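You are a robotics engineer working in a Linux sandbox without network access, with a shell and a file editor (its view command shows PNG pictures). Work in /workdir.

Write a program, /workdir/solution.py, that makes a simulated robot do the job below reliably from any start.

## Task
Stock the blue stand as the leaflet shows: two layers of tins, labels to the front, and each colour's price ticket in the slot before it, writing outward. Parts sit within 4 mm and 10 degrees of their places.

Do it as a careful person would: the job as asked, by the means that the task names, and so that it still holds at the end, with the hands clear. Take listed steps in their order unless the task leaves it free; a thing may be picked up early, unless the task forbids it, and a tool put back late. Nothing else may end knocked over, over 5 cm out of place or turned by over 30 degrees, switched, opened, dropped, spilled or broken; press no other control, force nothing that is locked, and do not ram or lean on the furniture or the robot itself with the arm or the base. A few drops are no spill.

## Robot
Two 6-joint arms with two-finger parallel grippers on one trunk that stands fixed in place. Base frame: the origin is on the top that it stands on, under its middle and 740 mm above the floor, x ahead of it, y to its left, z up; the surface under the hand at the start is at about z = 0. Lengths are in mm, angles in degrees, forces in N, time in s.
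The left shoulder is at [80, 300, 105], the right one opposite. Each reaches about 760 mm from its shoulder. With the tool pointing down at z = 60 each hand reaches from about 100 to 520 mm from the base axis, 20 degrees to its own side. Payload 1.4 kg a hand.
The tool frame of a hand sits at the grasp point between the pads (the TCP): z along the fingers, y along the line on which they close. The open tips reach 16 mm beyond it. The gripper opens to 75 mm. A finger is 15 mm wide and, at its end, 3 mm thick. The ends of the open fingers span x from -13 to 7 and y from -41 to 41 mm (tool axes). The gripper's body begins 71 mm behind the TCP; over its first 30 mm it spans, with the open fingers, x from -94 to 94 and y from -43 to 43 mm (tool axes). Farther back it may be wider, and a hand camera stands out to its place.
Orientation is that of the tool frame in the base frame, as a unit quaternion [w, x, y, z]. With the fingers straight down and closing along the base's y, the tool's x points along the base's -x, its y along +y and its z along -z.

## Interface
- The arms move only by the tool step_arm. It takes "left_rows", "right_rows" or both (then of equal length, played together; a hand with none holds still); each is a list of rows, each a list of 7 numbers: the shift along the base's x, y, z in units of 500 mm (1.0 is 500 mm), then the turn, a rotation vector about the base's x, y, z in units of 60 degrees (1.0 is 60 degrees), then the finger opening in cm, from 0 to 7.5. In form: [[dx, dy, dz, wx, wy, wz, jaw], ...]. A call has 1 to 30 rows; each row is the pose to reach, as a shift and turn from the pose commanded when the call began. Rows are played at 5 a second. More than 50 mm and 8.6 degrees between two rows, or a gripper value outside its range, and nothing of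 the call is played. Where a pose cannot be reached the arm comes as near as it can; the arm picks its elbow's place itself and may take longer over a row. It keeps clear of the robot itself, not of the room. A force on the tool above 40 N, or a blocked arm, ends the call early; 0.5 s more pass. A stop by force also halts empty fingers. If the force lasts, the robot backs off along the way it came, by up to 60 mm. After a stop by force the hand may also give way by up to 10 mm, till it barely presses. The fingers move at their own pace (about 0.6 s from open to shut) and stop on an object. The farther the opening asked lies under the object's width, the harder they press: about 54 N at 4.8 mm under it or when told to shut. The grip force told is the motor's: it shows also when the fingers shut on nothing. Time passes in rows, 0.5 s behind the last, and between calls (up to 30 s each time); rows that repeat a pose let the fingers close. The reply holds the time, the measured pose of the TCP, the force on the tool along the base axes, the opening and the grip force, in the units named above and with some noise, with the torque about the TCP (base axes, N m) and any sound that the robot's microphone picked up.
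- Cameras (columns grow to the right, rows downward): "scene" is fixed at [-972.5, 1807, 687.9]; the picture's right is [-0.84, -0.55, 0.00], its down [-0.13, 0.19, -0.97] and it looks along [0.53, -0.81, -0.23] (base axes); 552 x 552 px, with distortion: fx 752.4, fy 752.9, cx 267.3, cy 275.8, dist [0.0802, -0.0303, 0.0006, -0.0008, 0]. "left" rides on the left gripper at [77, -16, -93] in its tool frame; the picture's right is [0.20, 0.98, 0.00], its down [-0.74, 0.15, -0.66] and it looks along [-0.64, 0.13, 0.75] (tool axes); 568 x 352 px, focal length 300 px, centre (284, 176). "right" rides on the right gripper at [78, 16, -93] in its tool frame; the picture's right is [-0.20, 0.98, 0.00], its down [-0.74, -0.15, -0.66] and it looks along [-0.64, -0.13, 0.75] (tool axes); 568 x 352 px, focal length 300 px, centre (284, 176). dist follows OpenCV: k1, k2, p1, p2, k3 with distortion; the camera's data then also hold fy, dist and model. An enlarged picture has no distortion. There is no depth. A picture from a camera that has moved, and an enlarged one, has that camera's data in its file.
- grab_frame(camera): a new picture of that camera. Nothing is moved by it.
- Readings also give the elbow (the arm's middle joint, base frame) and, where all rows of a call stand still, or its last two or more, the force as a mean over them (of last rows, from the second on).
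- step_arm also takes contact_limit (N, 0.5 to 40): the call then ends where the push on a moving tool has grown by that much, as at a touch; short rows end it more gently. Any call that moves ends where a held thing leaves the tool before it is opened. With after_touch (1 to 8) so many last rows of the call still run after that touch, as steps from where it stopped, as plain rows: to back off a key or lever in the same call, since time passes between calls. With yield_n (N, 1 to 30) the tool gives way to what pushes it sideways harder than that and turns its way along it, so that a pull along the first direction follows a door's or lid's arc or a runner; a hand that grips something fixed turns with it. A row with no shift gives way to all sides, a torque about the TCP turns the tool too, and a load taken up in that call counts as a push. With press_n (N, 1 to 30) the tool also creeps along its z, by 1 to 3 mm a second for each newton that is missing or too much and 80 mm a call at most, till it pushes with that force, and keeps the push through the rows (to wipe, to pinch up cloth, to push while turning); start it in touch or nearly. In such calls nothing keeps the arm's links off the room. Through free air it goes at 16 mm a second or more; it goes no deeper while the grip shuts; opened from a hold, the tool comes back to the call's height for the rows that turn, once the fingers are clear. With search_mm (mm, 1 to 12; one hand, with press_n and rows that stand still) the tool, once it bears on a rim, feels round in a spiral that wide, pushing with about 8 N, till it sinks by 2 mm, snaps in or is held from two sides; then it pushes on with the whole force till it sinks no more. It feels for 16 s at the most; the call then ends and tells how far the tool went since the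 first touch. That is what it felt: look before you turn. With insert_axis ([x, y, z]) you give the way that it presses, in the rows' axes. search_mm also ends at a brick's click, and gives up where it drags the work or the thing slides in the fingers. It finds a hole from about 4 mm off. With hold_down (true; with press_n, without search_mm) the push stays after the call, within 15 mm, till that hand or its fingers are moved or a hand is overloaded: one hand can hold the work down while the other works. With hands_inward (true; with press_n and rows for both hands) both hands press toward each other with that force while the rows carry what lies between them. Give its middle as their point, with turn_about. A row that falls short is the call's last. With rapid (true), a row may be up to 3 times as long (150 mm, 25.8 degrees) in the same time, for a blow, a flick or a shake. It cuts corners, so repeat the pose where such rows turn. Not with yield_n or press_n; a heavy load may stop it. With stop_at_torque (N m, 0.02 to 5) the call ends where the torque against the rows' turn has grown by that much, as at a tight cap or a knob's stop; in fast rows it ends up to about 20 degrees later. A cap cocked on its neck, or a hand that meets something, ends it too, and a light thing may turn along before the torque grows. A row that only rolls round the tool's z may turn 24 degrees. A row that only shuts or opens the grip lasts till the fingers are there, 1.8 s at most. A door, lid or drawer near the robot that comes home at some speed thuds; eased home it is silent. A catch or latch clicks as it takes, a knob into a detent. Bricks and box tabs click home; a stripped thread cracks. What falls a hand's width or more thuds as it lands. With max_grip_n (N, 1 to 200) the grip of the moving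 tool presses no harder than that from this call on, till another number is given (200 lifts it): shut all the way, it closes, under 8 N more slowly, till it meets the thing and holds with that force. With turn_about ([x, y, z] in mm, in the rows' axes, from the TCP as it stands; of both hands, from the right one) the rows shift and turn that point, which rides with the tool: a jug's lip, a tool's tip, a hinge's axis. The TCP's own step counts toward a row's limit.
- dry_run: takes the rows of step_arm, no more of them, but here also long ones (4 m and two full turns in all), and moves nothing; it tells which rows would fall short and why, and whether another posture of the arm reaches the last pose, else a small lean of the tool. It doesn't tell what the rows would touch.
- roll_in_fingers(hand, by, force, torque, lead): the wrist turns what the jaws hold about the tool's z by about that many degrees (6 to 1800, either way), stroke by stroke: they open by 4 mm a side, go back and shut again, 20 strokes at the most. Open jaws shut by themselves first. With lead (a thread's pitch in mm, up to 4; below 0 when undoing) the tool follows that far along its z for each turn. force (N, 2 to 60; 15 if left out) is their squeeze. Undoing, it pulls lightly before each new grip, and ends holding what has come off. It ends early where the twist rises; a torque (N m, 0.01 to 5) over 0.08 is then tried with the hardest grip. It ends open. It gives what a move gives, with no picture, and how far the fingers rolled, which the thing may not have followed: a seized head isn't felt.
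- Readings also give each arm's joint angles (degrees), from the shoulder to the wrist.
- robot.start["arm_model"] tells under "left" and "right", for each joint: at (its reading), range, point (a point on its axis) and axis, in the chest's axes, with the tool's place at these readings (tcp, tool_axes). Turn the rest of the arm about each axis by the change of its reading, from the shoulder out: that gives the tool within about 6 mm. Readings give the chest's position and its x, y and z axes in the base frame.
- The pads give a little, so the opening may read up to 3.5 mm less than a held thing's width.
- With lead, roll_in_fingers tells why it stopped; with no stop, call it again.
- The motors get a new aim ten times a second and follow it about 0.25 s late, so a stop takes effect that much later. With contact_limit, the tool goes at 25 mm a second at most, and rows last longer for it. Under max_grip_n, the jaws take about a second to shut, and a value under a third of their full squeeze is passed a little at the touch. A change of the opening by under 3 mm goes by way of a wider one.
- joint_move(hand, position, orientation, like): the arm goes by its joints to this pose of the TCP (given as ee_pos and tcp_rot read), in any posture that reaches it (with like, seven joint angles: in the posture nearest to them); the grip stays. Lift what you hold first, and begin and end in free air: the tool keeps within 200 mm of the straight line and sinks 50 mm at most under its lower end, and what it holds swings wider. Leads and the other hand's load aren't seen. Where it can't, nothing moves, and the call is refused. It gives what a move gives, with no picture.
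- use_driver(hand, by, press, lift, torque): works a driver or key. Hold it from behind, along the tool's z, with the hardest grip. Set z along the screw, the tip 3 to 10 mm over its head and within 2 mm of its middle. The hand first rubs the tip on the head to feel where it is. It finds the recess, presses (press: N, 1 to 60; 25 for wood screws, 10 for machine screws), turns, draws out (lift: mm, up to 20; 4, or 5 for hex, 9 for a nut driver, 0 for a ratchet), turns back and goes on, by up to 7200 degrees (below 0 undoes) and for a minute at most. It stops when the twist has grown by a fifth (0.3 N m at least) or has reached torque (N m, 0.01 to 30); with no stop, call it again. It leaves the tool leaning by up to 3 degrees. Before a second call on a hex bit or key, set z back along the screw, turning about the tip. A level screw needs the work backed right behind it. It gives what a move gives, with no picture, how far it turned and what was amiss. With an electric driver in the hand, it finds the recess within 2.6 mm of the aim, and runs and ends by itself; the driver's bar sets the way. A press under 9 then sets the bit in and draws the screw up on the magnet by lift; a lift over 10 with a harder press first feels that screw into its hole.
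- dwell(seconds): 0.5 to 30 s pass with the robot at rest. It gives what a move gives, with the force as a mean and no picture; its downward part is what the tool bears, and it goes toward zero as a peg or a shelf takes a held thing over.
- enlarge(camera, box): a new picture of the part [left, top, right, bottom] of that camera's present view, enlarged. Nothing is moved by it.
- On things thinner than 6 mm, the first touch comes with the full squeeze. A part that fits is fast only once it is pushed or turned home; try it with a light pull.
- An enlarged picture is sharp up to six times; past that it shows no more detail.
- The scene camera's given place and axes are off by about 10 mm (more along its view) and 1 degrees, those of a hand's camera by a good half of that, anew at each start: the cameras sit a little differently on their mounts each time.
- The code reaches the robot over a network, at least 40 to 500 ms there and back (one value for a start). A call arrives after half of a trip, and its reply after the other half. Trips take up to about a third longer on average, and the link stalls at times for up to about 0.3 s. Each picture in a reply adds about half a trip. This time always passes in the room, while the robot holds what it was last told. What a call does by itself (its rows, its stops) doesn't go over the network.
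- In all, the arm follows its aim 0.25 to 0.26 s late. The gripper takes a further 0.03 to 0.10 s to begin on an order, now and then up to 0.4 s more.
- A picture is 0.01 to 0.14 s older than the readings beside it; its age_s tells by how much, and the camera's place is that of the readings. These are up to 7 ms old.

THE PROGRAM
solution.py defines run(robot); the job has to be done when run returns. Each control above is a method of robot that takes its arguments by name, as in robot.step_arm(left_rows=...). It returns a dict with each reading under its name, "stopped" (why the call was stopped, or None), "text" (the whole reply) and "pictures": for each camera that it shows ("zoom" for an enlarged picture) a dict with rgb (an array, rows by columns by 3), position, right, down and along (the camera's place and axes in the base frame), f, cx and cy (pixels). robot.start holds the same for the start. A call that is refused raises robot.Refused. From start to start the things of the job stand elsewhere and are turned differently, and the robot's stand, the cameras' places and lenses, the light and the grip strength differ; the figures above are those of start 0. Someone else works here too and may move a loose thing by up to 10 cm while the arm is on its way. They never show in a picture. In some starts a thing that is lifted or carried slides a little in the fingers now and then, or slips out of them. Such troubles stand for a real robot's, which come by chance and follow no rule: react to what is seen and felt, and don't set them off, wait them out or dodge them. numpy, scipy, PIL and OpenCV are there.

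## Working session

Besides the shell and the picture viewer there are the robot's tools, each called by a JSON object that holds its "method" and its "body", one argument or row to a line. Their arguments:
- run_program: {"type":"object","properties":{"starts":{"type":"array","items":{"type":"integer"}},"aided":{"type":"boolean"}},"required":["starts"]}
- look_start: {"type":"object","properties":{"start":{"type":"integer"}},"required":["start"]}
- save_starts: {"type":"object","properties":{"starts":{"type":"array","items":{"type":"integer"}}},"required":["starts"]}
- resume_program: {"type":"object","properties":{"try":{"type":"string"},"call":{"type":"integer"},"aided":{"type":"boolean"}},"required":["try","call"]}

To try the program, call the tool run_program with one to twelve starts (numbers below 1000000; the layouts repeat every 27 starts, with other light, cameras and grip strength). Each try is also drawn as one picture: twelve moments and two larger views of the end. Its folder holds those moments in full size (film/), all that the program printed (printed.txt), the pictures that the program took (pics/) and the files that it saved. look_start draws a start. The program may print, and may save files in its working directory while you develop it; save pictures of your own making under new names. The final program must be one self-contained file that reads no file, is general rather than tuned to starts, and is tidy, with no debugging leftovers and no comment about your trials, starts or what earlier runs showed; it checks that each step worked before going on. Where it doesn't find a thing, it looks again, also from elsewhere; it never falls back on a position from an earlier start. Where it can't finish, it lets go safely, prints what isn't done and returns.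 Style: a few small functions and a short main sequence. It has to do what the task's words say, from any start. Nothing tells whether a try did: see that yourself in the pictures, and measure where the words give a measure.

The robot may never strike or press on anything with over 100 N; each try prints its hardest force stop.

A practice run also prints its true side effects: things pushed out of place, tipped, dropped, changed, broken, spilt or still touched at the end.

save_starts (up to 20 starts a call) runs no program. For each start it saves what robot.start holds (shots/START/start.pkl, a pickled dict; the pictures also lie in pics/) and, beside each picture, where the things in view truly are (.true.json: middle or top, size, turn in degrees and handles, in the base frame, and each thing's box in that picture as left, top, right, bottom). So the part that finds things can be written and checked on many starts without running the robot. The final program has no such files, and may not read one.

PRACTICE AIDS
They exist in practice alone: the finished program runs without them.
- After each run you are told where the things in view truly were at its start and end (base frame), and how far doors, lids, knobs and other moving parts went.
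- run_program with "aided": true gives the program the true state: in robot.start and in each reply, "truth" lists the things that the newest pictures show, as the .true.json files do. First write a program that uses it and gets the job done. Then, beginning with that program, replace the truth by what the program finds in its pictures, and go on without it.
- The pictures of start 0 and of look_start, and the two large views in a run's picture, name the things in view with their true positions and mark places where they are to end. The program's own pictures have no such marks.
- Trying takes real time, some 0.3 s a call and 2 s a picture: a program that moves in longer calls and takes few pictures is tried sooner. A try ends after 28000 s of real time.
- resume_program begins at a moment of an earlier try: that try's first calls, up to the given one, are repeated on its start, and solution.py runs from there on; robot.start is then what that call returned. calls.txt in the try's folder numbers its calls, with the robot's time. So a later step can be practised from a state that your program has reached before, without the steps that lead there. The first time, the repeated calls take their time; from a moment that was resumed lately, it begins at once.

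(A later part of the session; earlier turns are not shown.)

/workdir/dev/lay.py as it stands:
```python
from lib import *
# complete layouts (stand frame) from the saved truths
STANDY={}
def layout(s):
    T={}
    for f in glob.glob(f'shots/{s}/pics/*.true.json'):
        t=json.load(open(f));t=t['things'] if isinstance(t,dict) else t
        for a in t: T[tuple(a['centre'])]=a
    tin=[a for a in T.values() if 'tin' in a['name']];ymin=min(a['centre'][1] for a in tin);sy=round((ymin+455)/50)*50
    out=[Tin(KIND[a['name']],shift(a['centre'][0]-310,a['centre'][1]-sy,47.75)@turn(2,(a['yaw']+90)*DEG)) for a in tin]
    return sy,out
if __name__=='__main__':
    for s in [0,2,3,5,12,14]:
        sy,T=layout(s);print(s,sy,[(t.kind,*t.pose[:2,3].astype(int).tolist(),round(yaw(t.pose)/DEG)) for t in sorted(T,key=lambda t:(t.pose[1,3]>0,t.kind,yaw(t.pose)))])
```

```bash
cd /workdir; cat src/d_arm.py src/e_plan.py
```

```text
# ---------------------------------------------------------------- an arm: its calibration, its shape and its moves

class Trouble(Exception):
    pass


# What is calibrated: the arm's base in the world (6), joint offsets (6), the camera's seat (6),
# how the joints give under the hand's weight (6), and a tin's weight as a share of the hand's (1).
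USUAL = np.r_[np.zeros(18), np.array([0, 1.7, 1.3, 2.3, 5.7, 2]) * DEG / 1000, .25]
DOUBT = np.r_[40, 80, 1.5, np.array([.5, .6, 4, .1, .8, .8, 3, 3, 3]) * DEG, 6, 6, 6, np.full(3, .6 * DEG),
              np.array([.1, 1.5, 1.5, 3, 3, 3]) * DEG / 1000, .15]
WOBBLE = spread(.7, .7, .7, .2, .2, .2)  # of the camera, about its calibrated pose
PLAY = np.array([.13, .25, .16, .23, .31, .15]) * DEG  # by which friction keeps each joint behind its aim
SAG = np.array([0, 1.2, 1.45, 7.7, 7, 9]) * DEG / 1000  # of each joint per mm of a tin's lever
PARKED = np.array([0, -35, 67, 58, 0, 0]) * DEG

FINGER = [(x, r, z, r) for z, r, xs in ((13, 2.5, (-8, 2)), (0, 3, (-14, 4)), (-15, 4, (-20, 5)), (-30, 6, (-28, -10, 5)),
                                        (-48, 8, (-45, -20, 4)), (-68, 11, (-78, -50, -22, 5))) for x in xs]
HAND = [(x, y, -78, 12) for x in (-84, -44, -5) for y in (-30, 30)] + [
    (-44, 0, -105, 31), (-44, 0, -138, 31), (-44, 0, -170, 32), (-81, 0, -98, 17), (85, -18, -103, 19), (35, -9, -120, 10)]
FOREARM = np.array([(0, 0, 0, 55), (0, 0, 85, 45), (0, 0, 170, 45)])
JOINT_BOX = np.array([(0, 0, 0, 50), (-67, -12, 52, 30), (-67, 12, 52, 30)]
                     + [(x, y, z, 14) for x in (-54, -81) for y, z in ((-16, 76), (-9, 87), (0, 90), (9, 87), (16, 76))])


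def levers(frames, point):
    """The lever of a weight at this point of the tool about each joint."""
    at = apply(frames[-1], [point])[..., 0, :]
    return np.stack([(np.cross(at - F[..., :3, 3], [0, 0, -1]) * F[..., :3, axis]).sum(-1)
                     for F, (_, axis) in zip(frames, CHAIN)], -1)


def wobble(M):
    """The camera's wobble as a covariance of the pose M of what it sees."""
    carry = to_vector(inv(M) @ from_vector(np.eye(6) * 1e-5) @ M).T * 1e5
    return carry @ WOBBLE @ carry.T


class Arm:
    """Angles and poses are the true ones, in the world's frame, unless they are called readings or aims."""

    def __init__(self, robot, name):
        self.robot, self.name, self.side = robot, name, 1 if name == 'left' else -1
        self.nominal = shift(60, 300 * self.side, 105)
        self.held, self.hold, self.origin = None, None, None  # the thing, the tool's pose in its frame, where it stood
        self.jaw, self.opening, self.way_out = 75, 75, []
        self.sights, self.params, self.covariance, self.touch_up = [], USUAL, np.eye(len(USUAL)), np.eye(4)
        self.read(robot.start)
        self.aim = self.reading
        self.seat = inv(links(self.nominal, self.reading)[-1]) @ camera_pose(robot.start['pictures'][name])
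        self.develop(robot.start['pictures'][name])

    def read(self, reply):
        w, *axis = reply[self.name + '_tcp_rot']
        self.reading = joints(self.nominal, pose(Rotation.from_quat(axis + [w]).as_matrix(), reply[self.name + '_ee_pos']))
        self.gap = reply[self.name + '_finger_gap']

    @property
    def load(self):
        return float(isinstance(self.held, Tin))

    @property
    def base(self):
        return self.touch_up @ self.base_for(self.params)

    @property
    def mount(self):
        return self.seat @ from_vector(self.params[12:18])

    @property
    def angles(self):
        return self.reading + self.error(self.reading + self.params[6:12], self.load, self.params)

    @property
    def tool(self):
        return links(self.base, self.angles)[-1]

    @property
    def parked(self):
        return abs(self.angles - PARKED).max() < 8 * DEG

    def base_for(self, params):
        return from_vector(params[..., :6]) @ shift(-305, 50) @ self.nominal

    def error(self, angles, load, params):
        """How far the joints truly are beyond their readings."""
        frames = links(self.nominal, angles)
        weight = levers(frames, (-44, 0, -110)) + params[..., 24:] * load * levers(frames, (0, 0, 20))
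        return params[..., 6:12] + params[..., 18:24] * weight

    def misfit(self, readings, loads, Ms):
        """How the stand's expected poses differ from the seen ones, and the derivatives by the parameters."""
        params = self.params + np.vstack([0 * DOUBT, np.diag(DOUBT) * 1e-4])[:, None]
        angles = readings + self.error(readings + params[..., 6:12], loads, params)
        cameras = links(self.base_for(params), angles)[-1] @ self.seat @ from_vector(params[..., 12:18])
        off = to_vector(inv(cameras @ Ms))
        return off[0], (off[1:] - off[0]).transpose(1, 2, 0) * 1e4

    def calibrate(self):
        readings, loads, Ms, weights = map(np.array, zip(*self.sights))
        for _ in range(3 if len(Ms) < 20 else 1):
            off, J = self.misfit(readings, loads, Ms)
            trust = weights / (1 + off[:, None] @ weights @ off[..., None] / 20)
            self.covariance = np.linalg.inv(np.eye(len(USUAL)) + (J.transpose(0, 2, 1) @ trust @ J).sum(0))
            slope = (self.params - USUAL) / DOUBT + (off[:, None] @ trust @ J).sum(0)[0]
            self.params = self.params - self.covariance @ slope * DOUBT

    def develop(self, data):
        self.picture = Picture(data, self.tool @ self.mount, placed(inv(self.mount), self.hand_solids()))
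        return self.picture

    def snap(self, things):
        """A picture. Where it shows the stand, that improves the calibration and sets the arm right hereabouts."""
        self.touch_up = np.eye(4)
        picture = self.develop(self.robot.grab_frame(camera=self.name)['pictures'][self.name])
        M = inv(picture.camera)
        J = self.misfit(self.reading[None], self.load, M)[1][0]
        doubt = J @ self.covariance @ J.T + wobble(M)
        M, information, good = fit_stand(picture, doubt, blockers(picture, things))
        if good.sum() > 40 and good.mean() > .55:
            weight = np.linalg.inv(4 * np.linalg.inv(information + 1e-3 * np.linalg.inv(doubt)) + wobble(M))
            self.sights.append((self.reading, [self.load], M, weight))
            self.calibrate()
            self.touch_up = inv(self.tool @ self.mount @ M)
            picture.camera = inv(M)
        return picture

    def hand_solids(self):
        finger = np.vstack([box((-11, 0, 15), (5, 3, 16)), box((-80, 0, -80), (10, 20, -64))]) + [0, self.gap / 2, 0]
        return [hull(finger), hull(finger * [1, -1, 1]), block((-90, -60, -105), (0, 60, -72))]

    def spheres(self, angles, gap, carried=np.zeros((0, 3))):
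        """Middles and radii of spheres that cover the arm from the elbow on, with what it carries."""
        frames, finger = links(self.base, angles), np.array(FINGER) + [0, gap / 2, 0, 0]
        hand = np.vstack([finger, finger * [1, -1, 1, 1], np.array(HAND) * [1, self.side, 1, 1]])
        parts = (frames[2], FOREARM), (frames[3], JOINT_BOX), (frames[-1], hand)
        middles = [apply(F, part[:, :3]) for F, part in parts] + [apply(frames[-1], carried)]
        return np.concatenate(middles, -2), np.r_[FOREARM[:, 3], JOINT_BOX[:, 3], hand[:, 3], np.zeros(carried.shape[-2])]

    def margin(self, angles):
        return np.minimum(margin(angles), margin(angles - self.params[6:12]))

    def reach(self, T, pivot=None):
        """Angles for tool poses. Those out of reach lean outward about the pivot as little as will do."""
        pivot = (T[..., :3, 3] if pivot is None else pivot)[..., None, :]
        frame = pose(np.eye(3), pivot) @ turn(2, yaw(self.base) + joints(self.base, T)[..., :1])
        angles = joints(self.base, frame @ turn(1, -np.arange(0, 43, 3) * DEG) @ inv(frame) @ T[..., None, :, :])
        first = np.minimum(self.margin(angles), 2.5).argmax(-1)
        return np.take_along_axis(angles, first[..., None, None], -2)[..., 0, :]

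    def play(self, aims, **options):
        start, T = links(self.nominal, self.aim)[-1], links(self.nominal, aims)[-1]
        rows = np.c_[(T - start)[:, :3, 3] / 500, to_vector(T @ inv(start))[:, 3:] / (60 * DEG), [self.jaw / 10] * len(T)]
        try:
            reply = self.robot.step_arm(**{self.name + '_rows': rows.tolist()}, **options)
        except self.robot.Refused as refusal:
            raise Trouble(refusal)
        self.read(reply)
        self.aim = self.reading if reply['stopped'] else aims[-1]
        if self.held and ('left the tool' in (reply['stopped'] or '') or self.gap < self.held.WIDTH / 3):
            self.held.pose, self.held = self.origin, None
            raise Trouble('it slipped out of the fingers')
        if self.held:
            self.held.pose = self.tool @ inv(self.hold)
        if reply['stopped']:
            raise Trouble(reply['stopped'])

    def follow(self, path, pace=28, touching=False):
        """Go through these angles, easing in and out and leading each joint by its play and its sag."""
        path = np.vstack([self.angles, path])
        path = np.vstack([np.linspace(a, b, 8, endpoint=False) for a, b in zip(path, path[1:])] + [path[-1]])
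        tools = links(self.base, path)[-1]
        steps = to_vector(inv(tools[:-1]) @ tools[1:])
        arc = np.r_[0, np.cumsum(np.maximum(norm(steps[:, :3]), 330 * norm(steps[:, 3:])) + 1e-9)]
        calls = int(arc[-1] / pace / 28) + 1
        share = np.linspace(0, 1, int(arc[-1] / pace / calls) + 3)
        for call in range(calls):
            along = arc[-1] * (call + share ** 2 * (3 - 2 * share)) / calls
            angles = np.transpose([np.interp(along, arc, column) for column in path.T])
            lead = PLAY * np.tanh(np.diff(angles, axis=0) / (.004 * DEG))
            load = self.load * (1 - touching * along[1:, None] / arc[-1])
            lead -= SAG * load * levers(links(self.nominal, angles[1:]), (0, 0, 20))
            self.play(angles[1:] - self.error(angles[1:], self.load, self.params) + lead)
            if not touching:
                self.aim = self.reading + lead[-1] + np.clip((self.aim - self.reading - lead[-1]) / 2, -.1 * DEG, .1 * DEG)

    def move(self, T, pace, touching=False):
        self.follow(joints(self.base, T), pace, touching)

    def settle(self, T, within):
        """Bring the TCP this near to a place that it has been sent to."""
        for _ in range(3):
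            miss = norm((self.tool - T)[:3, 3])
            if miss > 8:
                raise Trouble('something is in the way')
            if miss > within:
                self.move(T, 4)

    def withdraw(self):
        """Follow the way out from the last place of work, from the present height on."""
        higher = [angles for angles in self.way_out if links(self.base, angles)[-1][2, 3] > self.tool[2, 3] + 2]
        if higher:
            self.follow(higher, 13)
        self.way_out = []

    def set_jaw(self, opening):
        if opening != self.jaw:
            self.jaw = opening
            self.play(self.aim[None])


# ---------------------------------------------------------------- keeping clear of the room, and planning

ROOM = [block((-FAR, -FAR, -FAR), (FAR, FAR, 2)),  # the table, its side and back walls, the next display and its leaflet
        block((-FAR, -FAR, 0), (FAR, -509, FAR)), block((385, -FAR, 0), (FAR, FAR, FAR)),
        block((-180, 528, 0), (FAR, FAR, 150)), block((125, 590, 0), (FAR, FAR, 380)),
        hull(prism([(115, 0), (115, 95), (270, 355), (410, 355), (410, 0)], -225, 225)),  # the leaflet, the rack, the stand
        block((-260, -240, 0), (75, 240, 21)), block((60, -240, 0), (75, 240, 97))] + BLUE_SOLIDS[4:]
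GOODS = block((-FAR, -FAR, 0), (FAR, FAR, 93))  # free moves stay above all that may stand on the table
UNSEEN = [block((-FAR, -FAR, 0), (FAR, FAR, 130)), block((-FAR, -FAR, 0), (FAR, -410, FAR)),
          block((80, -FAR, 0), (FAR, FAR, 320)), block((-FAR, 500, 0), (FAR, FAR, FAR))]  # till the stand is found
POST = hull(prism([(60, 0), (45, 100), (-170, 800), (-280, 800), (-60, 0)], -50, 50))
PARKED_ARM = [hull([wall(AROUND[::6], z, 60) for z in (-105, 45)]), block((-60, -65, 280), (270, 65, 530)),
              hull(prism([(50, 0), (20, 430), (-80, 430), (-190, 200), (-40, -40)], -55, 55))]


def obstacles(arm, things, but=None):
    """The room, the things, the camera post, this arm's foot and the other arm, parked."""
    robot = placed(arm.nominal, PARKED_ARM[:1]) + placed(shift(y=-600 * arm.side) @ arm.nominal, PARKED_ARM) + [POST]
    return (ROOM + placed(arm.base @ inv(arm.nominal), robot) + ([] if arm.sights else UNSEEN)
            + [solid for thing in things if thing is not but and thing is not arm.held for solid in thing.solids()])


def clearance(arm, angles, solids, gap, *carried):
    middles, radii = arm.spheres(angles, gap, *carried)
    return distance(solids, middles) - radii


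def route(arm, goal, solids):
    """A clear path to the goal angles: straight if that will do, else a curve bent by two control points."""
    carried = [apply(inv(arm.hold), arm.held.SKIN)] if arm.held else []
    share = np.linspace(0, 1, 26)[:, None]
    straight, gap = arm.angles + share * (goal - arm.angles), max(arm.gap, arm.jaw)
    first, last = clearance(arm, straight[[0, -1]], solids, gap, *carried).min(-1)
    needed = np.minimum(np.minimum(first + 60 * share, last + 60 * (1 - share)) - 1, 22)[:, 0]
    bends, scatter = np.zeros((1, 2, 6)), np.array([12, 16, 16, 20, 20, 25]) * DEG
    for _ in range(9):
        paths = straight + 3 * share * (1 - share) * ((1 - share) * bends[:, :1] + share * bends[:, 1:])
        short = np.maximum(needed - clearance(arm, paths, solids, gap, *carried).min(-1),
                           3 * (min(2, *arm.margin(straight[[0, -1]])) - arm.margin(paths))).clip(0)
        order = np.argsort(short.sum(1) + short.max(1) * 5 + 20 * norm(bends).sum(1))
        if short[order[0]].max() < 3:
            return paths[order[0]]
        best = bends[order[:5]]
        scatter = scatter if len(bends) == 1 else .55 * scatter + .45 * best.std(0)
        bends = np.r_[best[:1], best.mean(0) + scatter * RNG.normal(size=(50, 2, 6))]
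    return None


def travel(arm, goal, things):
    """Go to the goal angles through free air, if need be by way of a high posture."""
    solids = obstacles(arm, things) + [GOODS]
    for high in [None] + [np.r_[swing, -25 * DEG, 80 * DEG, 80 * DEG, 0, goal[5]] for swing in (arm.angles[0], goal[0])]:
        path = None if high is None else route(arm, high, solids)
        if path is not None:
            arm.follow(path)
        path = route(arm, goal, solids)
        if path is not None:
            return arm.follow(path)
    raise Trouble('there is no clear way')


def best_view(arm, targets, weights, things, taken, far, slant=Tin.SLANT):
    """Angles, unlike those taken, from which the camera sees most of the weighted targets; and which it sees.
    It is to be no farther from them than far, and off them along each axis by the share that slant gives."""
    angles = RNG.uniform([-80, -55, 30, 110, -45, -108], [80, 50, 135, 190, 45, 108], (4000, 6)) * DEG
    angles[:, 3] -= angles[:, 1] + angles[:, 2]
    tools = links(arm.base, angles)[-1]
    usable = (arm.margin(angles) > 4) & (tools[:, 2, 3] > 130)
    angles, cameras = angles[usable], tools[usable] @ arm.mount
    points = apply(inv(cameras), targets)
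    seen = (norm(points) < far) & (abs(cameras[:, None, :3, 3] - targets) >= norm(points)[..., None] * slant).all(-1)
    seen &= arm.picture.inside(arm.picture.pixels(points), 30)
    seen[seen] = arm.picture.unhidden(points[seen], placed(inv(arm.mount), arm.hand_solids()), 20)
    score = seen @ weights * np.prod([1 - np.exp(-2 * norm(angles - one) ** 2) for one in taken], 0)
    order = np.argsort(-score)[:400]
    clear = clearance(arm, angles[order], obstacles(arm, things) + [GOODS], arm.gap).min(-1) > 28
    return angles[order[clear.argmax()]] if clear.any() else PARKED, seen[order[clear.argmax()]]


def ways(arm, thing, T, holds, solids):
    """For a thing at rest at T with the tool at holds in its frame: the angles along which the
    open hand leaves it, and those along which the hand takes it away. Both begin at the grasp."""
    tools = T @ holds
    rise = np.array([0, 15, 38, max(55, 125 - T[2, 3] - thing.GRIPS[0, 0, 2, 3])])
    back = tools[..., None, :2, 2] * np.array([[0], [0], [0], [-rise[-1]]])
    shifts = np.vstack([[0, 0, 0], thing.way_out(T, solids)])
    foot = T[..., None, :3, 3] + shifts - [0, 0, 30]
    return (arm.reach(shift(back[..., 0], back[..., 1], rise) @ tools[..., None, :, :]),
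            arm.reach(shift(*shifts.T) @ tools[..., None, :, :], foot))


def grip_costs(arm, thing, T, holds, solids, spare):
    """How awkward it is to take or leave the thing at T with each hold; infinite where it cannot be done."""
    costs = np.full(holds.shape[:-2], np.inf)
    near = arm.margin(joints(arm.base, shift(z=np.array([-3, 9])) @ (T @ holds)[..., None, :, :])).min(-1)
    able = near > spare / 2
    if able.any():
        empty, laden = ways(arm, thing, T, holds[able], solids)
        room = clearance(arm, empty[:, [0, 2, 3]], solids, thing.OPENING).min((1, 2))
        laden_room = clearance(arm, laden[:, 1:], solids, thing.WIDTH, apply(inv(holds[able]), thing.SKIN)[:, None])
        laden_room[..., -len(thing.SKIN):] += 12
        room = np.minimum(room, laden_room.min((1, 2)))
        fit = (room > spare) & (arm.margin(np.concatenate([empty, laden], 1)).min(1) > spare / 2)
        costs[able] = np.where(fit, 6 * np.exp(-room.clip(0) / 5) + 3 * np.exp(-near[able] / 4), np.inf)
    return costs


class Plan:
    """The cheapest way to bring a thing to its place, if need be by setting it down at spots and taking it anew."""

    def __init__(self, arms, thing, place, spots, things, spare):
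        self.arms, self.thing, self.things, self.spots, self.spare = arms, thing, things, [place] + spots, spare
        tables = np.array([[self.costs(arm, T, thing.GRIPS, spare) for T in self.spots] for arm in arms])
        tables = np.stack([np.roll(tables, -k, -1) for k in range(thing.TURNS)], 2)  # arm, spot, turn, tilt, azimuth
        self.to_go = np.full(tables.shape[1:3], np.inf)
        for _ in range(4):
            self.to_go[0, 0] = 0
            self.held_costs = 4 + thing.GRIP_COSTS + (tables + self.to_go[..., None, None]).min((1, 2))
            self.to_go = (tables + self.held_costs[:, None, None]).min((0, 3, 4))
        self.to_go[0, 0] = 0

    def costs(self, arm, T, holds, spare):
        return grip_costs(arm, self.thing, T, holds, obstacles(arm, self.things, self.thing), spare)

    def taking(self):
        """The whole cost, and the arm and hold with which to take the thing where it is."""
        costs = self.held_costs + [self.costs(arm, self.thing.at_rest(), self.thing.GRIPS, self.spare) for arm in self.arms]
        costs += RNG.uniform(0, .05, costs.shape)
        arm, tilt, azimuth = np.unravel_index(costs.argmin(), costs.shape)
        return costs.min(), self.arms[arm], self.thing.GRIPS[tilt, azimuth]

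    def leaving(self, arm):
        """Where to set the thing down, as the arm holds it now."""
        turns = turn(2, np.arange(self.thing.TURNS) * 2 * np.pi / self.thing.TURNS)
        for spare in min(self.spare, 1.5) - 1, -3:
            costs = np.minimum(self.to_go, 99) + [self.costs(arm, T, turns @ arm.hold, spare) for T in self.spots]
            if np.isfinite(costs.min()):
                spot, k = np.unravel_index(costs.argmin(), costs.shape)
                return self.spots[spot] @ turns[k]
        raise Trouble('there is nowhere to set it down')
```

```bash
cd /workdir; cat src/f_job.py
```

```text
# ---------------------------------------------------------------- knowing where things are

class Scene:
    """The arms, the things that they have seen, and hints where a thing that is still missing may be."""

    def __init__(self, robot):
        self.arms, self.things, self.hints = [Arm(robot, name) for name in ('left', 'right')], [], []
        self.vacated = []  # where tins have stood on the trays

    def go(self, arm, angles, jaw=None):
        """Move one arm; the other is parked first."""
        for other in self.arms:
            if other is not arm and not other.parked:
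                travel(other, PARKED, self.things)
        arm.set_jaw(arm.jaw if jaw is None else jaw)
        travel(arm, angles, self.things)

    def discover(self, picture, levels):
        """Add the things in the picture that are not known yet: tins at these levels, and tickets."""
        lids = [Tin(None, T) for z in levels for T in find_lids(picture, z + TIN_HALF)
                if on_stand(T) == (z > LEVELS[0]) and abs(T[1, 3]) < 530]
        lids = [lid for lid in lids if not any(t.near(lid.pose, 12) for t in self.things)]
        patches = [patch for patch in find_tickets(picture) if not any(t.near(patch.pose, 45) for t in self.things)]
        for guess in lids + patches:
            thing = guess.read(picture, blockers(picture, self.things + lids, guess))
            if thing:
                self.things[:] = [t for t in self.things if not t.near(thing.pose, 40)] + [thing]
            else:
                self.hints.append((guess, 30))

    def get_bearings(self, arm):
        """Calibrate an arm by looking at the stand from various sides."""
        targets, taken = grid([-80, -20, 60], np.linspace(-260, 260, 11), [20]), []
        weights = np.ones(len(targets))
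        while len(arm.sights) < 9:
            if len(taken) == 25:
                raise Trouble('the stand is not to be found')
            angles, seen = best_view(arm, targets, weights, self.things, taken, 520)
            taken.append(angles)
            weights[seen] *= .4
            self.go(arm, angles, 8)
            picture = arm.snap(self.things)
            if len(arm.sights) > 4:
                self.discover(picture, LEVELS[:1])

    def search(self, shape, views):
        """Look round till all things of this shape are known."""
        targets, weights, taken = shape.AREA, np.ones(len(shape.AREA)), {arm: [] for arm in self.arms}
        for view in range(views):
            known = [t for t in self.things if isinstance(t, shape)]
            if np.bincount([t.kind for t in known], minlength=4).min() >= shape.COUNT:
                return
            for guess, radius in self.hints:
                if isinstance(guess, shape):
                    more = guess.pose[:3, 3] + np.c_[RNG.uniform(-radius, radius, (8, 2)), [shape.SKIN[:, 2].max()] * 8]
                    targets, weights = np.vstack([targets, more]), np.r_[weights, [.8 ** view] * 8]
            self.hints = [hint for hint in self.hints if not isinstance(hint[0], shape)]
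            weights = weights * [all(norm(target[:2] - t.pose[:2, 3]) > 45 for t in known) for target in targets]
            options = [(arm, *best_view(arm, targets, weights, self.things, taken[arm], 320 - 4 * view, shape.SLANT))
                       for arm in self.arms]
            arm, angles, seen = max(options, key=lambda option: option[2] @ weights * (.35 if option[0].parked else 1))
            taken[arm].append(angles)
            weights[seen] *= .35
            self.go(arm, angles, 8)
            self.discover(arm.snap(self.things), LEVELS)

    def measure(self, picture, thing, least=25):
        return thing.fit(picture, thing.at_rest(), thing.RESTING, blockers(picture, self.things, thing), least)

    def view(self, arm, things, taken):
        """Bring the camera to where it sees the first of these things well, and as many of the others as it can."""
        tops = [apply(t.pose, t.SKIN[t.SKIN[:, 2] >= 0]) for t in things]
        weights = np.concatenate([np.full(len(top), (1 if k else 5) / len(top)) for k, top in enumerate(tops)])
        taken.append(best_view(arm, np.vstack(tops), weights, self.things, taken, 240)[0])
        self.go(arm, taken[-1])

    def locate(self, arm, thing):
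        """Measure where a resting thing is: from here, else from elsewhere. One that is not there is forgotten."""
        taken = []
        while True:
            picture = arm.snap(self.things)
            found = self.measure(picture, thing)
            self.discover(picture, LEVELS[abs(LEVELS - thing.pose[2, 3]) < 10])
            if found or thing not in self.things:
                return picture
            if len(taken) == 2:
                self.things.remove(thing)
                self.hints.append((thing, 100))
                return picture
            self.view(arm, [thing], taken)

    def inspect(self, goals):
        """Measure anew what stands at these goals."""
        left = sorted([t for t in self.things if any(t.sits(goal) for goal in goals)], key=lambda t: t.pose[1, 3])
        while left:
            arm = min(self.arms, key=lambda arm: norm((arm.base - left[0].pose)[:3, 3]))
            self.view(arm, left, [])
            picture = self.locate(arm, left.pop(0))
            left = [t for t in left if t in self.things
                    and not (t.near(picture.camera, 260) and self.measure(picture, t, 60))]


# ---------------------------------------------------------------- handling things

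class Job(Scene):
    def attempt(self, step, *arguments):
        """Do a step; if it goes wrong, get the hands into free air."""
        try:
            step(*arguments)
        except Trouble as trouble:
            print('%s: %s' % (step.__name__, trouble))
            for arm in self.arms:
                with suppress(Trouble):
                    arm.set_jaw(arm.jaw or (0 if arm.held else arm.opening))
                    arm.withdraw()

    def survey(self):
        """Find all that is not on the stand anew."""
        self.things[:] = [t for t in self.things if t.pose[0, 3] > -85 and abs(t.pose[1, 3]) < WALL_Y]
        for shape in Ticket, Tin:
            self.attempt(self.search, shape, 24)

    def take(self, arm, thing, hold):
        """Look again from just above the thing; if all is as planned, grip it and lift it clear."""
        before, count = thing.at_rest(), len(self.things)
        self.go(arm, ways(arm, thing, before, hold, obstacles(arm, self.things, thing))[0][-1], thing.OPENING)
        there = arm.tool
        self.locate(arm, thing)
        T = thing.at_rest()
        if (thing not in self.things or len(self.things) != count or norm((arm.tool - there)[:3, 3]) > 15
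                or not type(thing)(thing.kind, T).near(before, 7, 10)):
            return
        arm.way_out, laden = ways(arm, thing, T, hold, obstacles(arm, self.things, thing))
        arm.follow(arm.way_out[-2::-1], 10)
        arm.settle(T @ hold, 1.8)
        arm.opening, arm.origin = thing.OPENING, T
        arm.set_jaw(0)
        if abs(arm.gap - thing.WIDTH) > min(4, .6 * thing.WIDTH):
            raise Trouble('the grip missed')
        arm.held, arm.hold, arm.way_out = thing, thing.gripped(inv(T) @ arm.tool), laden
        self.vacated += [T] * (isinstance(thing, Tin) and not on_stand(T))
        arm.withdraw()

    def check_hold(self, arm):
        """See how the held thing lies in the fingers."""
        picture, thing = arm.snap(self.things), arm.held
        for doubt in thing.HELD, 14 * thing.HELD:
            if thing.fit(picture, arm.tool @ inv(arm.hold), doubt, blockers(picture, self.things, thing)):
                arm.hold = inv(thing.pose) @ arm.tool
                return
        thing.pose = arm.tool @ inv(arm.hold)

    def leave(self, arm, plan):
        """Set the held thing down where the plan says, let go, and see where it and its neighbours came to rest."""
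        thing, solids, T = arm.held, obstacles(arm, self.things), None
        for _ in range(4):
            earlier, T = T, plan.leaving(arm)
            if earlier is not None and np.allclose(earlier, T):
                break
            self.go(arm, ways(arm, thing, T, arm.hold, solids)[1][-1])
            self.check_hold(arm)
        shifts, arm.way_out = shift(*thing.way_out(T, solids).T), ways(arm, thing, T, arm.hold, solids)[1]
        arm.follow(arm.way_out[-2:1:-1], 12)
        arm.settle(shifts[1] @ T @ arm.hold, 2.5)
        self.check_hold(arm)
        (insert if isinstance(thing, Ticket) else set_down)(arm, T, shifts[0])
        arm.way_out, arm.held, thing.pose = ways(arm, thing, T, arm.hold, solids)[0], None, T
        arm.set_jaw(thing.OPENING)
        arm.withdraw()
        picture = self.locate(arm, thing)
        for other in self.things:
            if other is not thing and other.near(T, 70):
                self.measure(picture, other, 60)

    def free(self, spots, but):
        return [T for T in spots if not any(t is not but and t.near(T, 50) for t in self.things)]

    def choose(self, goal, goals, spare):
        """The plan, the arm and the hold for the loose thing that is best brought to the goal; None if none can be."""
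        loose = [t for t in self.things if t.like(goal) and not any(t.sits(other) for other in goals)
                 and not (on_stand(t.pose) and t.pose[2, 3] < goal.pose[2, 3] - 40)]
        places = [other.pose for other in goals if type(other) is type(goal) and other.kind != goal.kind]
        options = []
        for thing in [t for t in loose if any(t.near(T, 30) for T in places + [goal.pose])] or loose:
            vacated = sorted([T for T in self.vacated if T[1, 3] * thing.pose[1, 3] > 0 and isinstance(goal, Tin)],
                             key=lambda T: abs(T[1, 3]))
            spots = self.free(places + [thing.at_rest()], thing) + self.free(vacated, thing)[:1]
            plan = Plan(self.arms, thing, goal.pose, spots, self.things, spare)
            cost, arm, hold = plan.taking()
            if np.isfinite(cost):
                options.append((cost - (goal.pose[2, 3] < 100) * abs((thing.pose - goal.pose)[1, 3]) / 20, plan, arm, hold))
        return min(options, key=lambda option: option[0])[1:] if options else None

    def advance(self, goal, goals):
        """Move a thing once: to the goal, or to a spot from where it gets there. Failing that, put the goal off."""
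        if sum(t.like(goal) for t in self.things) < goal.COUNT:
            self.attempt(self.search, type(goal), 12)
            if not self.missing([goal]):
                return
        choice = next(filter(None, (self.choose(goal, goals, spare) for spare in (4, 1.5, 0)[:goal.tries + 1])), None)
        if not choice:
            goals.insert(goals.index(self.missing(goals)[:2][-1]), goals.pop(goals.index(goal)))
            if goal.tries > 1:
                self.survey()
            return
        plan, arm, hold = choice
        self.attempt(self.take, arm, plan.thing, hold)
        for _ in range(5):
            if arm.held:
                self.attempt(self.leave, arm, plan)
        if arm.held:
            raise Trouble('the %s cannot be set down' % arm.held)

    def missing(self, goals):
        return [goal for goal in goals if not any(t.sits(goal) for t in self.things)]

    def fill(self, goals):
        """Fill the goals in their order."""
        while self.missing(goals):
            goal = self.missing(goals)[0]
            if goal.tries == 14:
                raise Trouble('the %s cannot be placed' % goal)
            goal.tries += 1
            self.advance(goal, goals)

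    def complete(self, goals):
        self.fill(goals)
        self.attempt(self.inspect, goals)
        self.fill(goals)

    def rest(self):
        """Put back what is still in a hand, and park the arms."""
        for arm in self.arms:
            if arm.held:
                self.attempt(self.leave, arm, Plan(self.arms, arm.held, arm.origin, [], self.things, 0))
        for arm in self.arms * 2:
            if not arm.parked:
                self.attempt(travel, arm, PARKED, self.things)


def foot_miss(arm, T):
    return ((arm.held.pose - T) @ arm.held.FOOT)[:3, 3]


def set_down(arm, T, above):
    """Lower the held tin onto its place; if it lands beside it, lift it and allow for that."""
    allowance = np.zeros(3)
    for _ in range(4):
        arm.move(shift(*allowance) @ above @ T @ arm.hold, 5)
        arm.move(shift(*allowance - (0, 0, 1)) @ T @ arm.hold, 2.5, touching=True)
        miss = foot_miss(arm, T)
        if miss[2] > 4:
            raise Trouble('the tin does not get down')
        if norm(miss[:2]) < 1:
            return
        allowance[:2] -= .6 * miss[:2].clip(-2.5, 2.5)


def insert(arm, T, above):
    """Try the held ticket's foot in the slot; once it sinks, push it home."""
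    allowance = np.zeros(3)
    for _ in range(8):
        arm.move(shift(*allowance) @ above @ T @ arm.hold, 4)
        arm.move(shift(*allowance - (0, 0, 11)) @ above @ T @ arm.hold, 2, touching=True)
        miss = foot_miss(arm, above @ T)
        if miss[2] < -8.3:
            arm.move(shift(z=-3) @ T @ arm.hold, 3, touching=True)
            if foot_miss(arm, T)[2] < 2.5:
                return
        allowance[:2] = RNG.normal(0, .5, 2) + .5 * (allowance - miss)[:2]
    raise Trouble('the ticket does not go into its slot')


def wake(arm):
    """From wherever the hand is: up, a little inward, and into the parked posture."""
    swing, raised = arm.angles[0], shift(z=30) @ arm.tool
    higher = shift(*(raised[:3, 3] + (-25 * np.cos(swing), -25 * np.sin(swing), 60))) @ grip(swing, 25 * DEG)
    arm.follow([joints(arm.base, raised), joints(arm.base, higher), np.r_[swing, np.array([-25, 85, 80, 0, 0]) * DEG]])
    arm.follow(PARKED)


def farthest_first(goals, arms):
    """The places that only one arm reaches come first; those between the arms serve for handing over till then."""
    middle = np.mean([arm.base[1, 3] for arm in arms]).clip(-60, 60)
    return sorted(goals, key=lambda goal: -abs(goal.pose[1, 3] - middle))


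def tightest_first(goals, arms, things):
    """The ticket nearest to an arm's foot comes first, while the other slots are free for gripping it anew."""
    gaps = [[norm((t.pose - arm.base)[:2, 3]) for t in things if t.like(goal) for arm in arms] for goal in goals]
    return [goals[k] for k in np.argsort([min(gap, default=FAR) for gap in gaps])]


def run(robot):
    job = Job(robot)
    lower, upper = ([Tin(k // 2, shift(0, (3.5 - k) * PITCH, z)) for k in range(8)] for z in LEVELS[1:])
    tickets = [Ticket(k, Ticket(k, shift(SLOT_X, y, Ticket.LEVEL)).at_rest()) for k, y in enumerate(SLOT_YS)]
    try:
        for arm in job.arms:
            wake(arm)
        for arm in job.arms:
            job.get_bearings(arm)
        for shape in Ticket, Tin:
            job.attempt(job.search, shape, 24)
        job.complete(farthest_first(lower, job.arms))
        job.complete(farthest_first(upper, job.arms))
        job.complete(tightest_first(tickets, job.arms, job.things) + upper)
    except Trouble as trouble:
        print('stopped:', trouble)
    job.rest()
    for goal in job.missing(lower + upper + tickets):
        print('not done:', goal)
```

```bash
cd /workdir; cat dev/mk.sh dev/hooks.py dev/fake.py dev/all.txt; ls runs
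```

```text
cd /workdir; cat src/[a-z]_*.py > solution.py; [ "$1" = final ] || cat "$@" dev/hooks.py >> solution.py; python3 -m py_compile solution.py; rm -rf __pycache__; wc -l solution.py


# ---- development hooks
import pickle, time, traceback
np.set_printoptions(precision=1, suppress=True, linewidth=200)
LOG, NOW = [], dict(t=0, n=0, truth=None, job=None, q=(0, 0))
class Spy:
    def __init__(s, robot): s.r, s.start, s.Refused = robot, robot.start, robot.Refused
    def __getattr__(s, name):
        def call(**k):
            NOW['n'] += 1; o = getattr(s.r, name)(**k); NOW['t'] = o.get('t', NOW['t'])
            if name == 'grab_frame':
                t = o.get('truth'); NOW['truth'] = t['things'] if isinstance(t, dict) else t
            else: NOW['o'] = {a: b for a, b in o.items() if a not in ('pictures', 'truth')}
            if o.get('stopped'): say('STOP', o['stopped'])
            return o
        return call
SAY = open('say.txt', 'w')
def say(*a): _print('%4d %3d' % (NOW['t'], NOW['n']), *a, flush=True, file=SAY)
_print = print
def print(*a): say('PRINT', *a); _print(*a)
def brief(T): return '(%.1f %.1f %.1f y%.1f t%.1f)' % (*T[:3, 3], yaw(T) / DEG, np.arccos(min(T[2, 2], 1)) / DEG)
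def wrap(cls, name):
    def deco(g):
        f = getattr(cls, name); setattr(cls, name, lambda *a, **k: g(f, *a, **k))
    return deco
_refine, _foot_miss = refine, foot_miss
def refine(*a):
    r = _refine(*a); NOW['q'] = int(r[2].sum()), round(float(r[2].mean()), 2); return r
def foot_miss(arm, T):
    r = _foot_miss(arm, T); say('      miss', r, 'F', NOW['o'][arm.name + '_ft_force']); return r
@wrap(Scene, '__init__')
def _(f, s, robot): f(s, robot); NOW['job'] = s
@wrap(Arm, 'snap')
def _(f, s, things):
    n = len(s.sights); p = f(s, things); p.n = NOW['n']
    LOG.append(dict(e='snap', n=NOW['n'], t=NOW['t'], arm=s.name, reading=s.reading, params=s.params, camera=p.camera, tool=s.tool, mount=s.mount, seat=s.seat, gap=s.gap, sight=s.sights[-1] if len(s.sights) > n else None,
                    touch=s.touch_up, held=s.held and s.held.kind, hold=s.hold, truth=NOW['truth'], things=[(type(t).__name__, t.kind, t.pose) for t in things]))
    return p
@wrap(Arm, 'play')
def _(f, s, aims, **k):
    before = s.reading, s.aim
    try: return f(s, aims, **k)
    finally: LOG.append(dict(e='play', n=NOW['n'], arm=s.name, before=before, aims=aims, reading=s.reading, load=s.load, o=NOW.get('o'), tool=s.tool))
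@wrap(Arm, 'settle')
def _(f, s, T, within):
    a = (s.tool - T)[:3, 3]
    try: f(s, T, within)
    finally: LOG.append(dict(e='settle', n=NOW['n'], before=a, after=(s.tool - T)[:3, 3], held=bool(s.held)))
@wrap(Thing, 'fit')
def _(f, s, picture, prior, cov, bl, least=25):
    NOW['q'] = 0, 0; r = f(s, picture, prior, cov, bl, least); s.q = NOW['q']
    LOG.append(dict(e='fit', n=picture.n, shape=type(s).__name__, kind=s.kind, prior=prior, pose=s.pose, ok=r, q=s.q, held=any(a.held is s for a in NOW['job'].arms), cov=cov, least=least))
    return r
@wrap(Job, 'take')
def _(f, s, arm, thing, hold):
    b = thing.pose
    try: f(s, arm, thing, hold)
    finally: say('take', arm.name[0], type(thing).__name__, COLOURS[thing.kind], brief(b), 'tilt %.0f' % (np.arcsin(-hold[2, 0]) / DEG), bool(arm.held), 'gap', arm.gap)
@wrap(Job, 'check_hold')
def _(f, s, arm):
    b = arm.hold; f(s, arm); say('   hold', to_vector(b @ inv(arm.hold)) / np.repeat([1, DEG], 3), arm.held.q, 'touch', (arm.tool - inv(arm.touch_up) @ arm.tool)[:3, 3])
@wrap(Job, 'leave')
def _(f, s, arm, plan):
    t = arm.held; f(s, arm, plan); say('   left at', brief(t.pose), t.q, 'OK' if t.sits(type(t)(t.kind, plan.spots[0])) else 'MISS' if t.near(plan.spots[0], 12, 25) else 'relay', '' if t in s.things else 'LOST')
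def counts(s): return [[sum(bool(isinstance(t, c) and t.kind == k) for t in s.things) for k in range(4)] for c in (Tin, Ticket)]
@wrap(Scene, 'get_bearings')
def _(f, s, arm):
    f(s, arm); say('bearings', arm.name, counts(s), arm.base[:3, 3], arm.params[7:12] / DEG, arm.params[12:15])
@wrap(Scene, 'search')
def _(f, s, shape, views):
    n = sum(e['e'] == 'snap' for e in LOG); f(s, shape, views); say('search', shape.__name__, sum(e['e'] == 'snap' for e in LOG) - n, 'views', counts(s))
@wrap(Scene, 'inspect')
def _(f, s, goals):
    n = sum(e['e'] == 'snap' for e in LOG); f(s, goals); say('inspect', sum(e['e'] == 'snap' for e in LOG) - n, 'views', [[round(float(norm((t.pose - g.pose)[:2, 3])), 1) for t in s.things if t.near(g.pose, 15)] for g in goals])
for _n, _c in (('take', Job), ('leave', Job), ('search', Scene), ('inspect', Scene)): getattr(_c, _n).__name__ = _n
_run = run
def run(robot):
    try: _run(Spy(robot))
    except Exception: say(traceback.format_exc()[-1500:]); _print(traceback.format_exc(limit=-1)[-150:])
    say('cpu %.0f' % time.process_time()); pickle.dump(LOG, open('log.pkl', 'wb'))
# planner test without pictures: python3 dev/fake.py [t] starts...
from lay import *
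TR=[(0,-84,-370,-35),(0,64,-454,-22),(1,-82,-287,-28),(1,-8,-328,-23),(1,-9,-412,69),(2,-84,-452,-21),(3,66,-286,33),(3,66,-370,50)]
TL=[(0,-59,445,22),(0,84,359,59),(1,-65,280,45),(2,84,275,-61),(2,9,319,-9),(2,89,441,4),(3,14,402,-17),(3,-62,364,14)]
def full(s):
    sy,T=layout(s);out=[]
    for tp,sg in ((TR,-1),(TL,1)):
        tp=np.array(tp,float);A=[t for t in T if t.pose[1,3]*sg>0];z=np.array([complex(*t.pose[:2,3]) for t in A]);w=tp[:,1]+1j*tp[:,2];best=None
        for a in np.arange(-15,16,1.):
            r=np.exp(1j*a*DEG)
            for i in np.nonzero(tp[:,0]==A[0].kind)[0]:
                p=(w-w[i])*r+z[0];e=sum(abs(p[tp[:,0]==t.kind]-zz).min() for t,zz in zip(A,z))
                if best is None or e<best[0]: best=e,p,a
        out+=[Tin(int(k),shift(p.real,p.imag,47.75)@turn(2,(y+best[2])*DEG)) for (k,_,_,y),p in zip(tp,best[1])]
    A={tuple(a['centre']):a for f in glob.glob(f'shots/{s}/pics/*.true.json') for t in [json.load(open(f))] for a in (t['things'] if isinstance(t,dict) else t) if 'ticket' in a['name']}
    A=sorted(A.values(),key=lambda a:-a['centre'][1]);T=shift(A[0]['centre'][0]-310,A[0]['centre'][1]-sy,29)@turn(2,(A[0]['yaw']+90)*DEG)
    i=min(range(4),key=lambda i:abs(T[1,3]+(i-1.5)*100)) if norm(np.subtract(A[0]['centre'],A[-1]['centre']))<290 else 0
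    return sy,out+[Ticket(k,T@shift(y=(i-j)*100)) for j,k in enumerate((1,3,0,2))]
class R: pass
def make(s,seed=0):
    rg=np.random.default_rng(s+100*seed);sy,tins=full(s);rb=R();rb.start=pickle.load(open(f'shots/{s}/start.pkl','rb'));job=Job(rb);job.things=tins;st=dict(rows=0,ops=[],minc=99)
    for arm in job.arms:
        arm.params=USUAL.copy();arm.params[:2]=float(os.environ.get('BX',63+rg.normal()*8))-60-5,-sy-50+rg.normal()*4;arm.params[9:12]=rg.normal(size=3)*2.5*DEG;arm.sights=[1];arm.reading=arm.aim=PARKED
        def play(aims,arm=arm,**o):
            T=links(arm.nominal,np.vstack([arm.aim,aims]))[-1];d=to_vector(inv(T[:-1])@T[1:]);assert norm(d[:,:3]).max()<50 and norm(d[:,3:]).max()<8.6*DEG and len(aims)<=30,(norm(d[:,:3]).max(),norm(d[:,3:]).max()/DEG,len(aims))
            arm.reading=arm.aim=aims[-1];st['rows']+=len(aims)+4;arm.gap=max(arm.jaw,53 if not hasattr(job,'cur') else job.cur.WIDTH)
            if arm.held: arm.held.pose=arm.tool@inv(arm.hold)
        arm.play=play;arm.snap=lambda things:type('P',(),dict(hand=[],camera=np.eye(4)))
    job.discover=job.locate=job.measure=lambda *a:None
    def search(*a): raise KeyError('no way')
    job.search=search;take=job.take;choose=job.choose
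    def tk(arm,thing,hold):
        job.cur=thing;st['ops'].append('%s%s%d'%('grYO'[thing.kind],arm.name[0].upper(),round(np.arcsin(hold[:3,0]@[0,0,-1])/DEG)));return take(arm,thing,hold)
    def ch(goal,goals,spare):
        if spare<4: st['ops'].append('!')
        job.goal=goal;job.before=list(job.things);return choose(goal,goals,spare)
    job.take=tk;job.choose=ch
    return job,st,sy
Thing.fit=lambda *a:True
PLAY*=0;SAG*=0
def goals():
    lower, upper = ([Tin(k // 2, shift(0, (3.5 - k) * PITCH, z)) for k in range(8)] for z in LEVELS[1:])
    return lower,upper,[Ticket(k, Ticket(k, shift(SLOT_X, y, Ticket.LEVEL)).at_rest()) for k, y in enumerate(SLOT_YS)]
if __name__=='__main__':
  only=sys.argv[1]=='t'
  for s in map(int,sys.argv[1+only:]):
    job,st,sy=make(s,int(os.environ.get('SEED',0)));t0=time.time();G=goals()
    if only: job.things=G[0]+G[1]+job.things[-4:]
    try:
        for g in G: job.fill(farthest_first(g,job.arms) if g is not G[2] else tightest_first(g,job.arms,job.things));st['ops'].append('|')
        r='ok'
    except (Trouble,KeyError) as e: r='FAIL %s %s'%(e,job.goal)
    print(s,sy,r,len(st['ops']),'%ds cpu %ds'%(st['rows']/5,time.time()-t0),' '.join(st['ops']),flush=True)
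0 1 2 3 4 5 6 8 9 10 11 12 13 14 15 16 17 18 19 20 21 22 23 24 25 26
002_start1
004_start10
004_start4
005_start4
006_start4
007_start4
008_start13
008_start23
008_start4
009_start0
009_start14
009_start16
009_start18
009_start2
009_start21
009_start24
009_start25
009_start3
009_start34
009_start6
009_start9
010_start0
010_start2
010_start9
011_start0
011_start14
011_start2
011_start3
012_start0
013_start0
014_start0
014_start10
014_start13
014_start2
014_start3
014_start4
014_start6
014_start9
015_start0
016_start2
017_start0
017_start2
017_start4
018_start0
018_start2
018_start4
019_start108
019_start109
019_start110
019_start111
019_start114
019_start117
019_start121
019_start133
```

```bash
cd /workdir; cat dev/f9.py dev/slips.py dev/events.py dev/truth.py dev/show.py dev/only_tickets.py dev/ed.py
```

```text
from truth import *
import sys
np.set_printoptions(precision=2,suppress=True,linewidth=200)
if sys.argv[1]=='f':
  for d,k,c,e in pickle.load(open('dev/fallen.pkl','rb')):
    p=pic(e);th=[globals()[s](kk,T) for s,kk,T in e['things'] if not (kk==k and norm(T[:2,3]-c[:2])<60 and norm(T[:2,3]-(-70,-287))>8)]
    t,ok=find_fallen(p,k,th)
    if t: print(e['n'],k,'SURE' if ok else 'hint',t.pose[:3,3]-c,t.pose[:3,2],t.pose[:3,0],t.fallen)
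else: # upright tins taken out of the list, and kinds that are not missing at all
  st={}
  for s in (111,114,117,121,110):
    L,S=opened('runs/019_start%d'%s)
    for e in [e for e in S.values() if e['n']>100 and e['held'] is None][::4]:
        p=pic(e);th=[globals()[s](kk,T) for s,kk,T in e['things']]
        if sum(isinstance(t,Tin) for t in th)<16: continue
        vis=[t for t in th if isinstance(t,Tin) and norm((t.pose-p.camera)[:3,3])<300 and p.unhidden(apply(inv(p.camera)@t.pose,FRONT[::7]*[0,0,1]),blockers(p,th,t)).mean()>.7]
        if vis:
            g=vis[RNG.integers(len(vis))];t,ok=find_fallen(p,g.kind,[x for x in th if x is not g])
            r='none' if not t else ('hint' if t.near(g.pose,40) else 'badhint') if not ok else 'good' if t.near(g.pose,8,8) else 'WRONG'
            if r=='WRONG': print(s,e['n'],g.kind,to_vector(inv(g.pose)@t.pose))
            st[g.kind,r]=st.get((g.kind,r),0)+1
        k=RNG.integers(4);t,ok=find_fallen(p,k,th);r='clean' if not t else 'FALSE' if ok else 'falsehint';st[k,r]=st.get((k,r),0)+1
        if r=='FALSE': print(s,e['n'],k,r,t.pose[:3,3])
  print(sorted((int(k),r,n) for (k,r),n in st.items()))
from truth import *
np.set_printoptions(precision=1)
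for d in sys.argv[1:]:
    L,S=opened(d);sy=standy(d);P=[e for e in L if e['e']=='play']
    for i,e in enumerate(P):
        if e['o'].get('stopped') and 'left the tool' in e['o']['stopped']:
            b=[p for p in P[:i] if p['arm']==e['arm']];g=[p for p in b if not p['load']][-1]
            print(d,e['n'],e['arm'],'gripped at',g['tool'][:3,3],'call began',b[-1]['tool'][:3,3],'ended',e['tool'][:3,3],e['o']['stopped'][:18],'/',len(e['aims']),e['o'].get('sound'),e['o']['text'][-120:].replace('\n',' '))
            before={(a['name'],tuple(a['centre'])) for n,s in S.items() if n<e['n'] for a in s['truth'] or []};seen=[]
            for n,s in S.items():
                if e['n']<n<e['n']+45:
                    for a in s['truth'] or []:
                        c=np.array(a['centre'])
                        if not any(k==a['name'] and norm(c-p)<3 for k,p in list(before)+seen) and norm(c-[310,sy,0]-s['tool'][:3,3])>35: seen.append((a['name'],c));print('    ',n,a['name'],c-[310,sy,0],a['yaw']+90,{k:v for k,v in a.items() if k not in('name','centre','yaw','box')})
from truth import *
np.set_printoptions(precision=1)
for d in sys.argv[1:]:
    L,S=opened(d);sy=standy(d);known=[];msg=[]
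    for n,e in S.items():
        for a in e['truth'] or []:
            c=np.array(a['centre'])-[310,sy,0]
            if not any(b[0]==a['name'] and norm(b[1]-c)<4 for b in known):
                known.append((a['name'],c))
                if n>20 and c[2]<55 and norm(c-e['tool'][:3,3])>30: msg.append('%d:%s %s'%(n,a['name'][:6],c))
    print(d,' | '.join(msg))
    for f in L:
        if f['e']=='fit' and f['held'] and f['ok']:
            v=to_vector(inv(f['prior'])@f['pose'])/np.repeat([1,DEG],3)
            if norm(v[:3])>5 or norm(v[3:5])>3: print('    slide',f['n'],v)
from show import *
def standy(d):
    s=int(d.rstrip('/').split('start')[-1]);from lay import layout
    return layout(s%27)[0]
def truths(e,sy):
    return [(KIND[a['name']],shift(a['centre'][0]-310,a['centre'][1]-sy,a['centre'][2])@turn(2,(a['yaw']+90)*DEG),a) for a in e['truth'] or [] if a['name'] in KIND]
def matched(dirs):
    out=[]
    for d in dirs:
        L,S=opened(d);sy=standy(d)
        for f in L:
            if f['e']=='fit' and f['shape']=='Tin':
                e=S[f['n']];c=[T for k,T,a in truths(e,sy) if k==f['kind'] and norm((T-f['pose'])[:3,3])<15]
                if c:
                    T=c[0].copy()
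                    if not f['held']: T[2,3]=LEVELS[abs(LEVELS-T[2,3]).argmin()]
                    out.append((d,e,f,T))
    return out
def stats(R):
    np.set_printoptions(precision=1)
    for name,sel in (('tray near',lambda e,f,T:not f['held'] and T[2,3]<50 and norm((e['camera']-T)[:3,3])<220),('tray far',lambda e,f,T:not f['held'] and T[2,3]<50 and norm((e['camera']-T)[:3,3])>=220),('l1',lambda e,f,T:not f['held'] and 50<T[2,3]<70),('l2',lambda e,f,T:not f['held'] and T[2,3]>100),('held low',lambda e,f,T:f['held'] and T[2,3]<100),('held high',lambda e,f,T:f['held'] and T[2,3]>100)):
      for arm in ('left','right'):
        A=[(e,f,T) for d,e,f,T in R if sel(e,f,T) and e['arm']==arm];ok=[a for a in A if a[1]['ok']]
        if len(ok)<3: continue
        E=np.array([np.r_[(f['pose']-T)[:3,3],((yaw(f['pose'])-yaw(T))/DEG+180)%360-180,((f['pose']-T)[:3,3]@(T-e['camera'])[:3,3])/norm((T-e['camera'])[:3,3])] for e,f,T in ok])
        print('%-10s %-5s %3d/%3d'%(name,arm,len(ok),len(A)),'mean',E.mean(0),'sd',E.std(0),'max',abs(E).max(0),'q %.2f'%np.mean([f['q'][1] for e,f,T in ok]))
    for k in range(4): print(k,np.round([g([((yaw(f['pose'])-yaw(T))/DEG+180)%360-180 for d,e,f,T in R if f['ok'] and f['kind']==k and f['held']==h] or [0]) for h in (0,1) for g in (np.mean,np.std)],1),end='; ')
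    print()
if __name__=='__main__': stats(matched(sys.argv[1:]))
# python3 dev/show.py rundir out.png cols scale n n n ...   (n = call numbers of snaps); overlays the fits
from lib import *
def opened(d):
    L=pickle.load(open(d+'/log.pkl','rb'));S=[e for e in L if e['e']=='snap']
    fs=sorted([f for f in glob.glob(d+'/pics/*.png') if not os.path.basename(f).startswith('000') and 'scene' not in f and 'zoom' not in f],key=lambda f:int(os.path.basename(f).split('_')[0]))
    for e,f in zip(S,fs): e['file']=f;assert e['arm'] in f
    return L,{e['n']:e for e in S}
def hand(e):
    a=Arm.__new__(Arm);a.gap=e['gap'];return placed(inv(e['mount']),a.hand_solids())
def pic(e): return Picture(load(e['file']),e['camera'],hand(e))
def shown(L,e,k=2,fits=True):
    p=pic(e);im=cv2.resize(p.rgb.clip(0,255).astype(np.uint8),None,fx=k,fy=k,interpolation=cv2.INTER_CUBIC);M=inv(p.camera)
    if fits:
        if e['sight'] is not None: draw(p,M,stand_edges(p,M,p.hand),None,k,im)
        for f in L:
            if f['e']=='fit' and f['n']==e['n']:
                t=globals()[f['shape']](f['kind'],f['pose']);M=inv(p.camera)@t.pose;E=t.edges(p,M);draw(p,M,E,np.full(len(E),f['ok']),k,im)
    cv2.putText(im,'%d %s'%(e['n'],e['arm']),(5,25),0,.8,(255,255,0),2);return im
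if __name__=='__main__':
    L,S=opened(sys.argv[1]);c=int(sys.argv[3]);k=float(sys.argv[4]);ims=[]
    for n in sys.argv[5:]:
        e=S[min(S,key=lambda m:abs(m-abs(int(n))))];ims.append(cv2.resize(shown(L,e,2,int(n)>0),None,fx=k/2,fy=k/2,interpolation=cv2.INTER_AREA))
    ims+=[0*ims[0]]*(-len(ims)%c);save(np.vstack([np.hstack(ims[i:i+c]) for i in range(0,len(ims),c)]),sys.argv[2])


def run(robot):
    job = Job(robot)
    lower, upper = ([Tin(k // 2, shift(0, (3.5 - k) * PITCH, z)) for k in range(8)] for z in LEVELS[1:])
    tickets = [Ticket(k, Ticket(k, shift(SLOT_X, y, Ticket.LEVEL)).at_rest()) for k, y in enumerate(SLOT_YS)]
    try:
        for arm in job.arms: wake(arm)
        for arm in job.arms: job.get_bearings(arm)
        job.attempt(job.search, Ticket, 24)
        ROOM.extend(s for t in lower + upper for s in t.solids())
        job.complete(tightest_first(tickets, job.arms, job.things))
    except Trouble as trouble:
        print('stopped:', trouble)
    job.rest()
def sub(f,a,b):
    f='/workdir/'+f;s=open(f).read();assert s.count(a)==1,(s.count(a),a);open(f,'w').write(s.replace(a,b))
```

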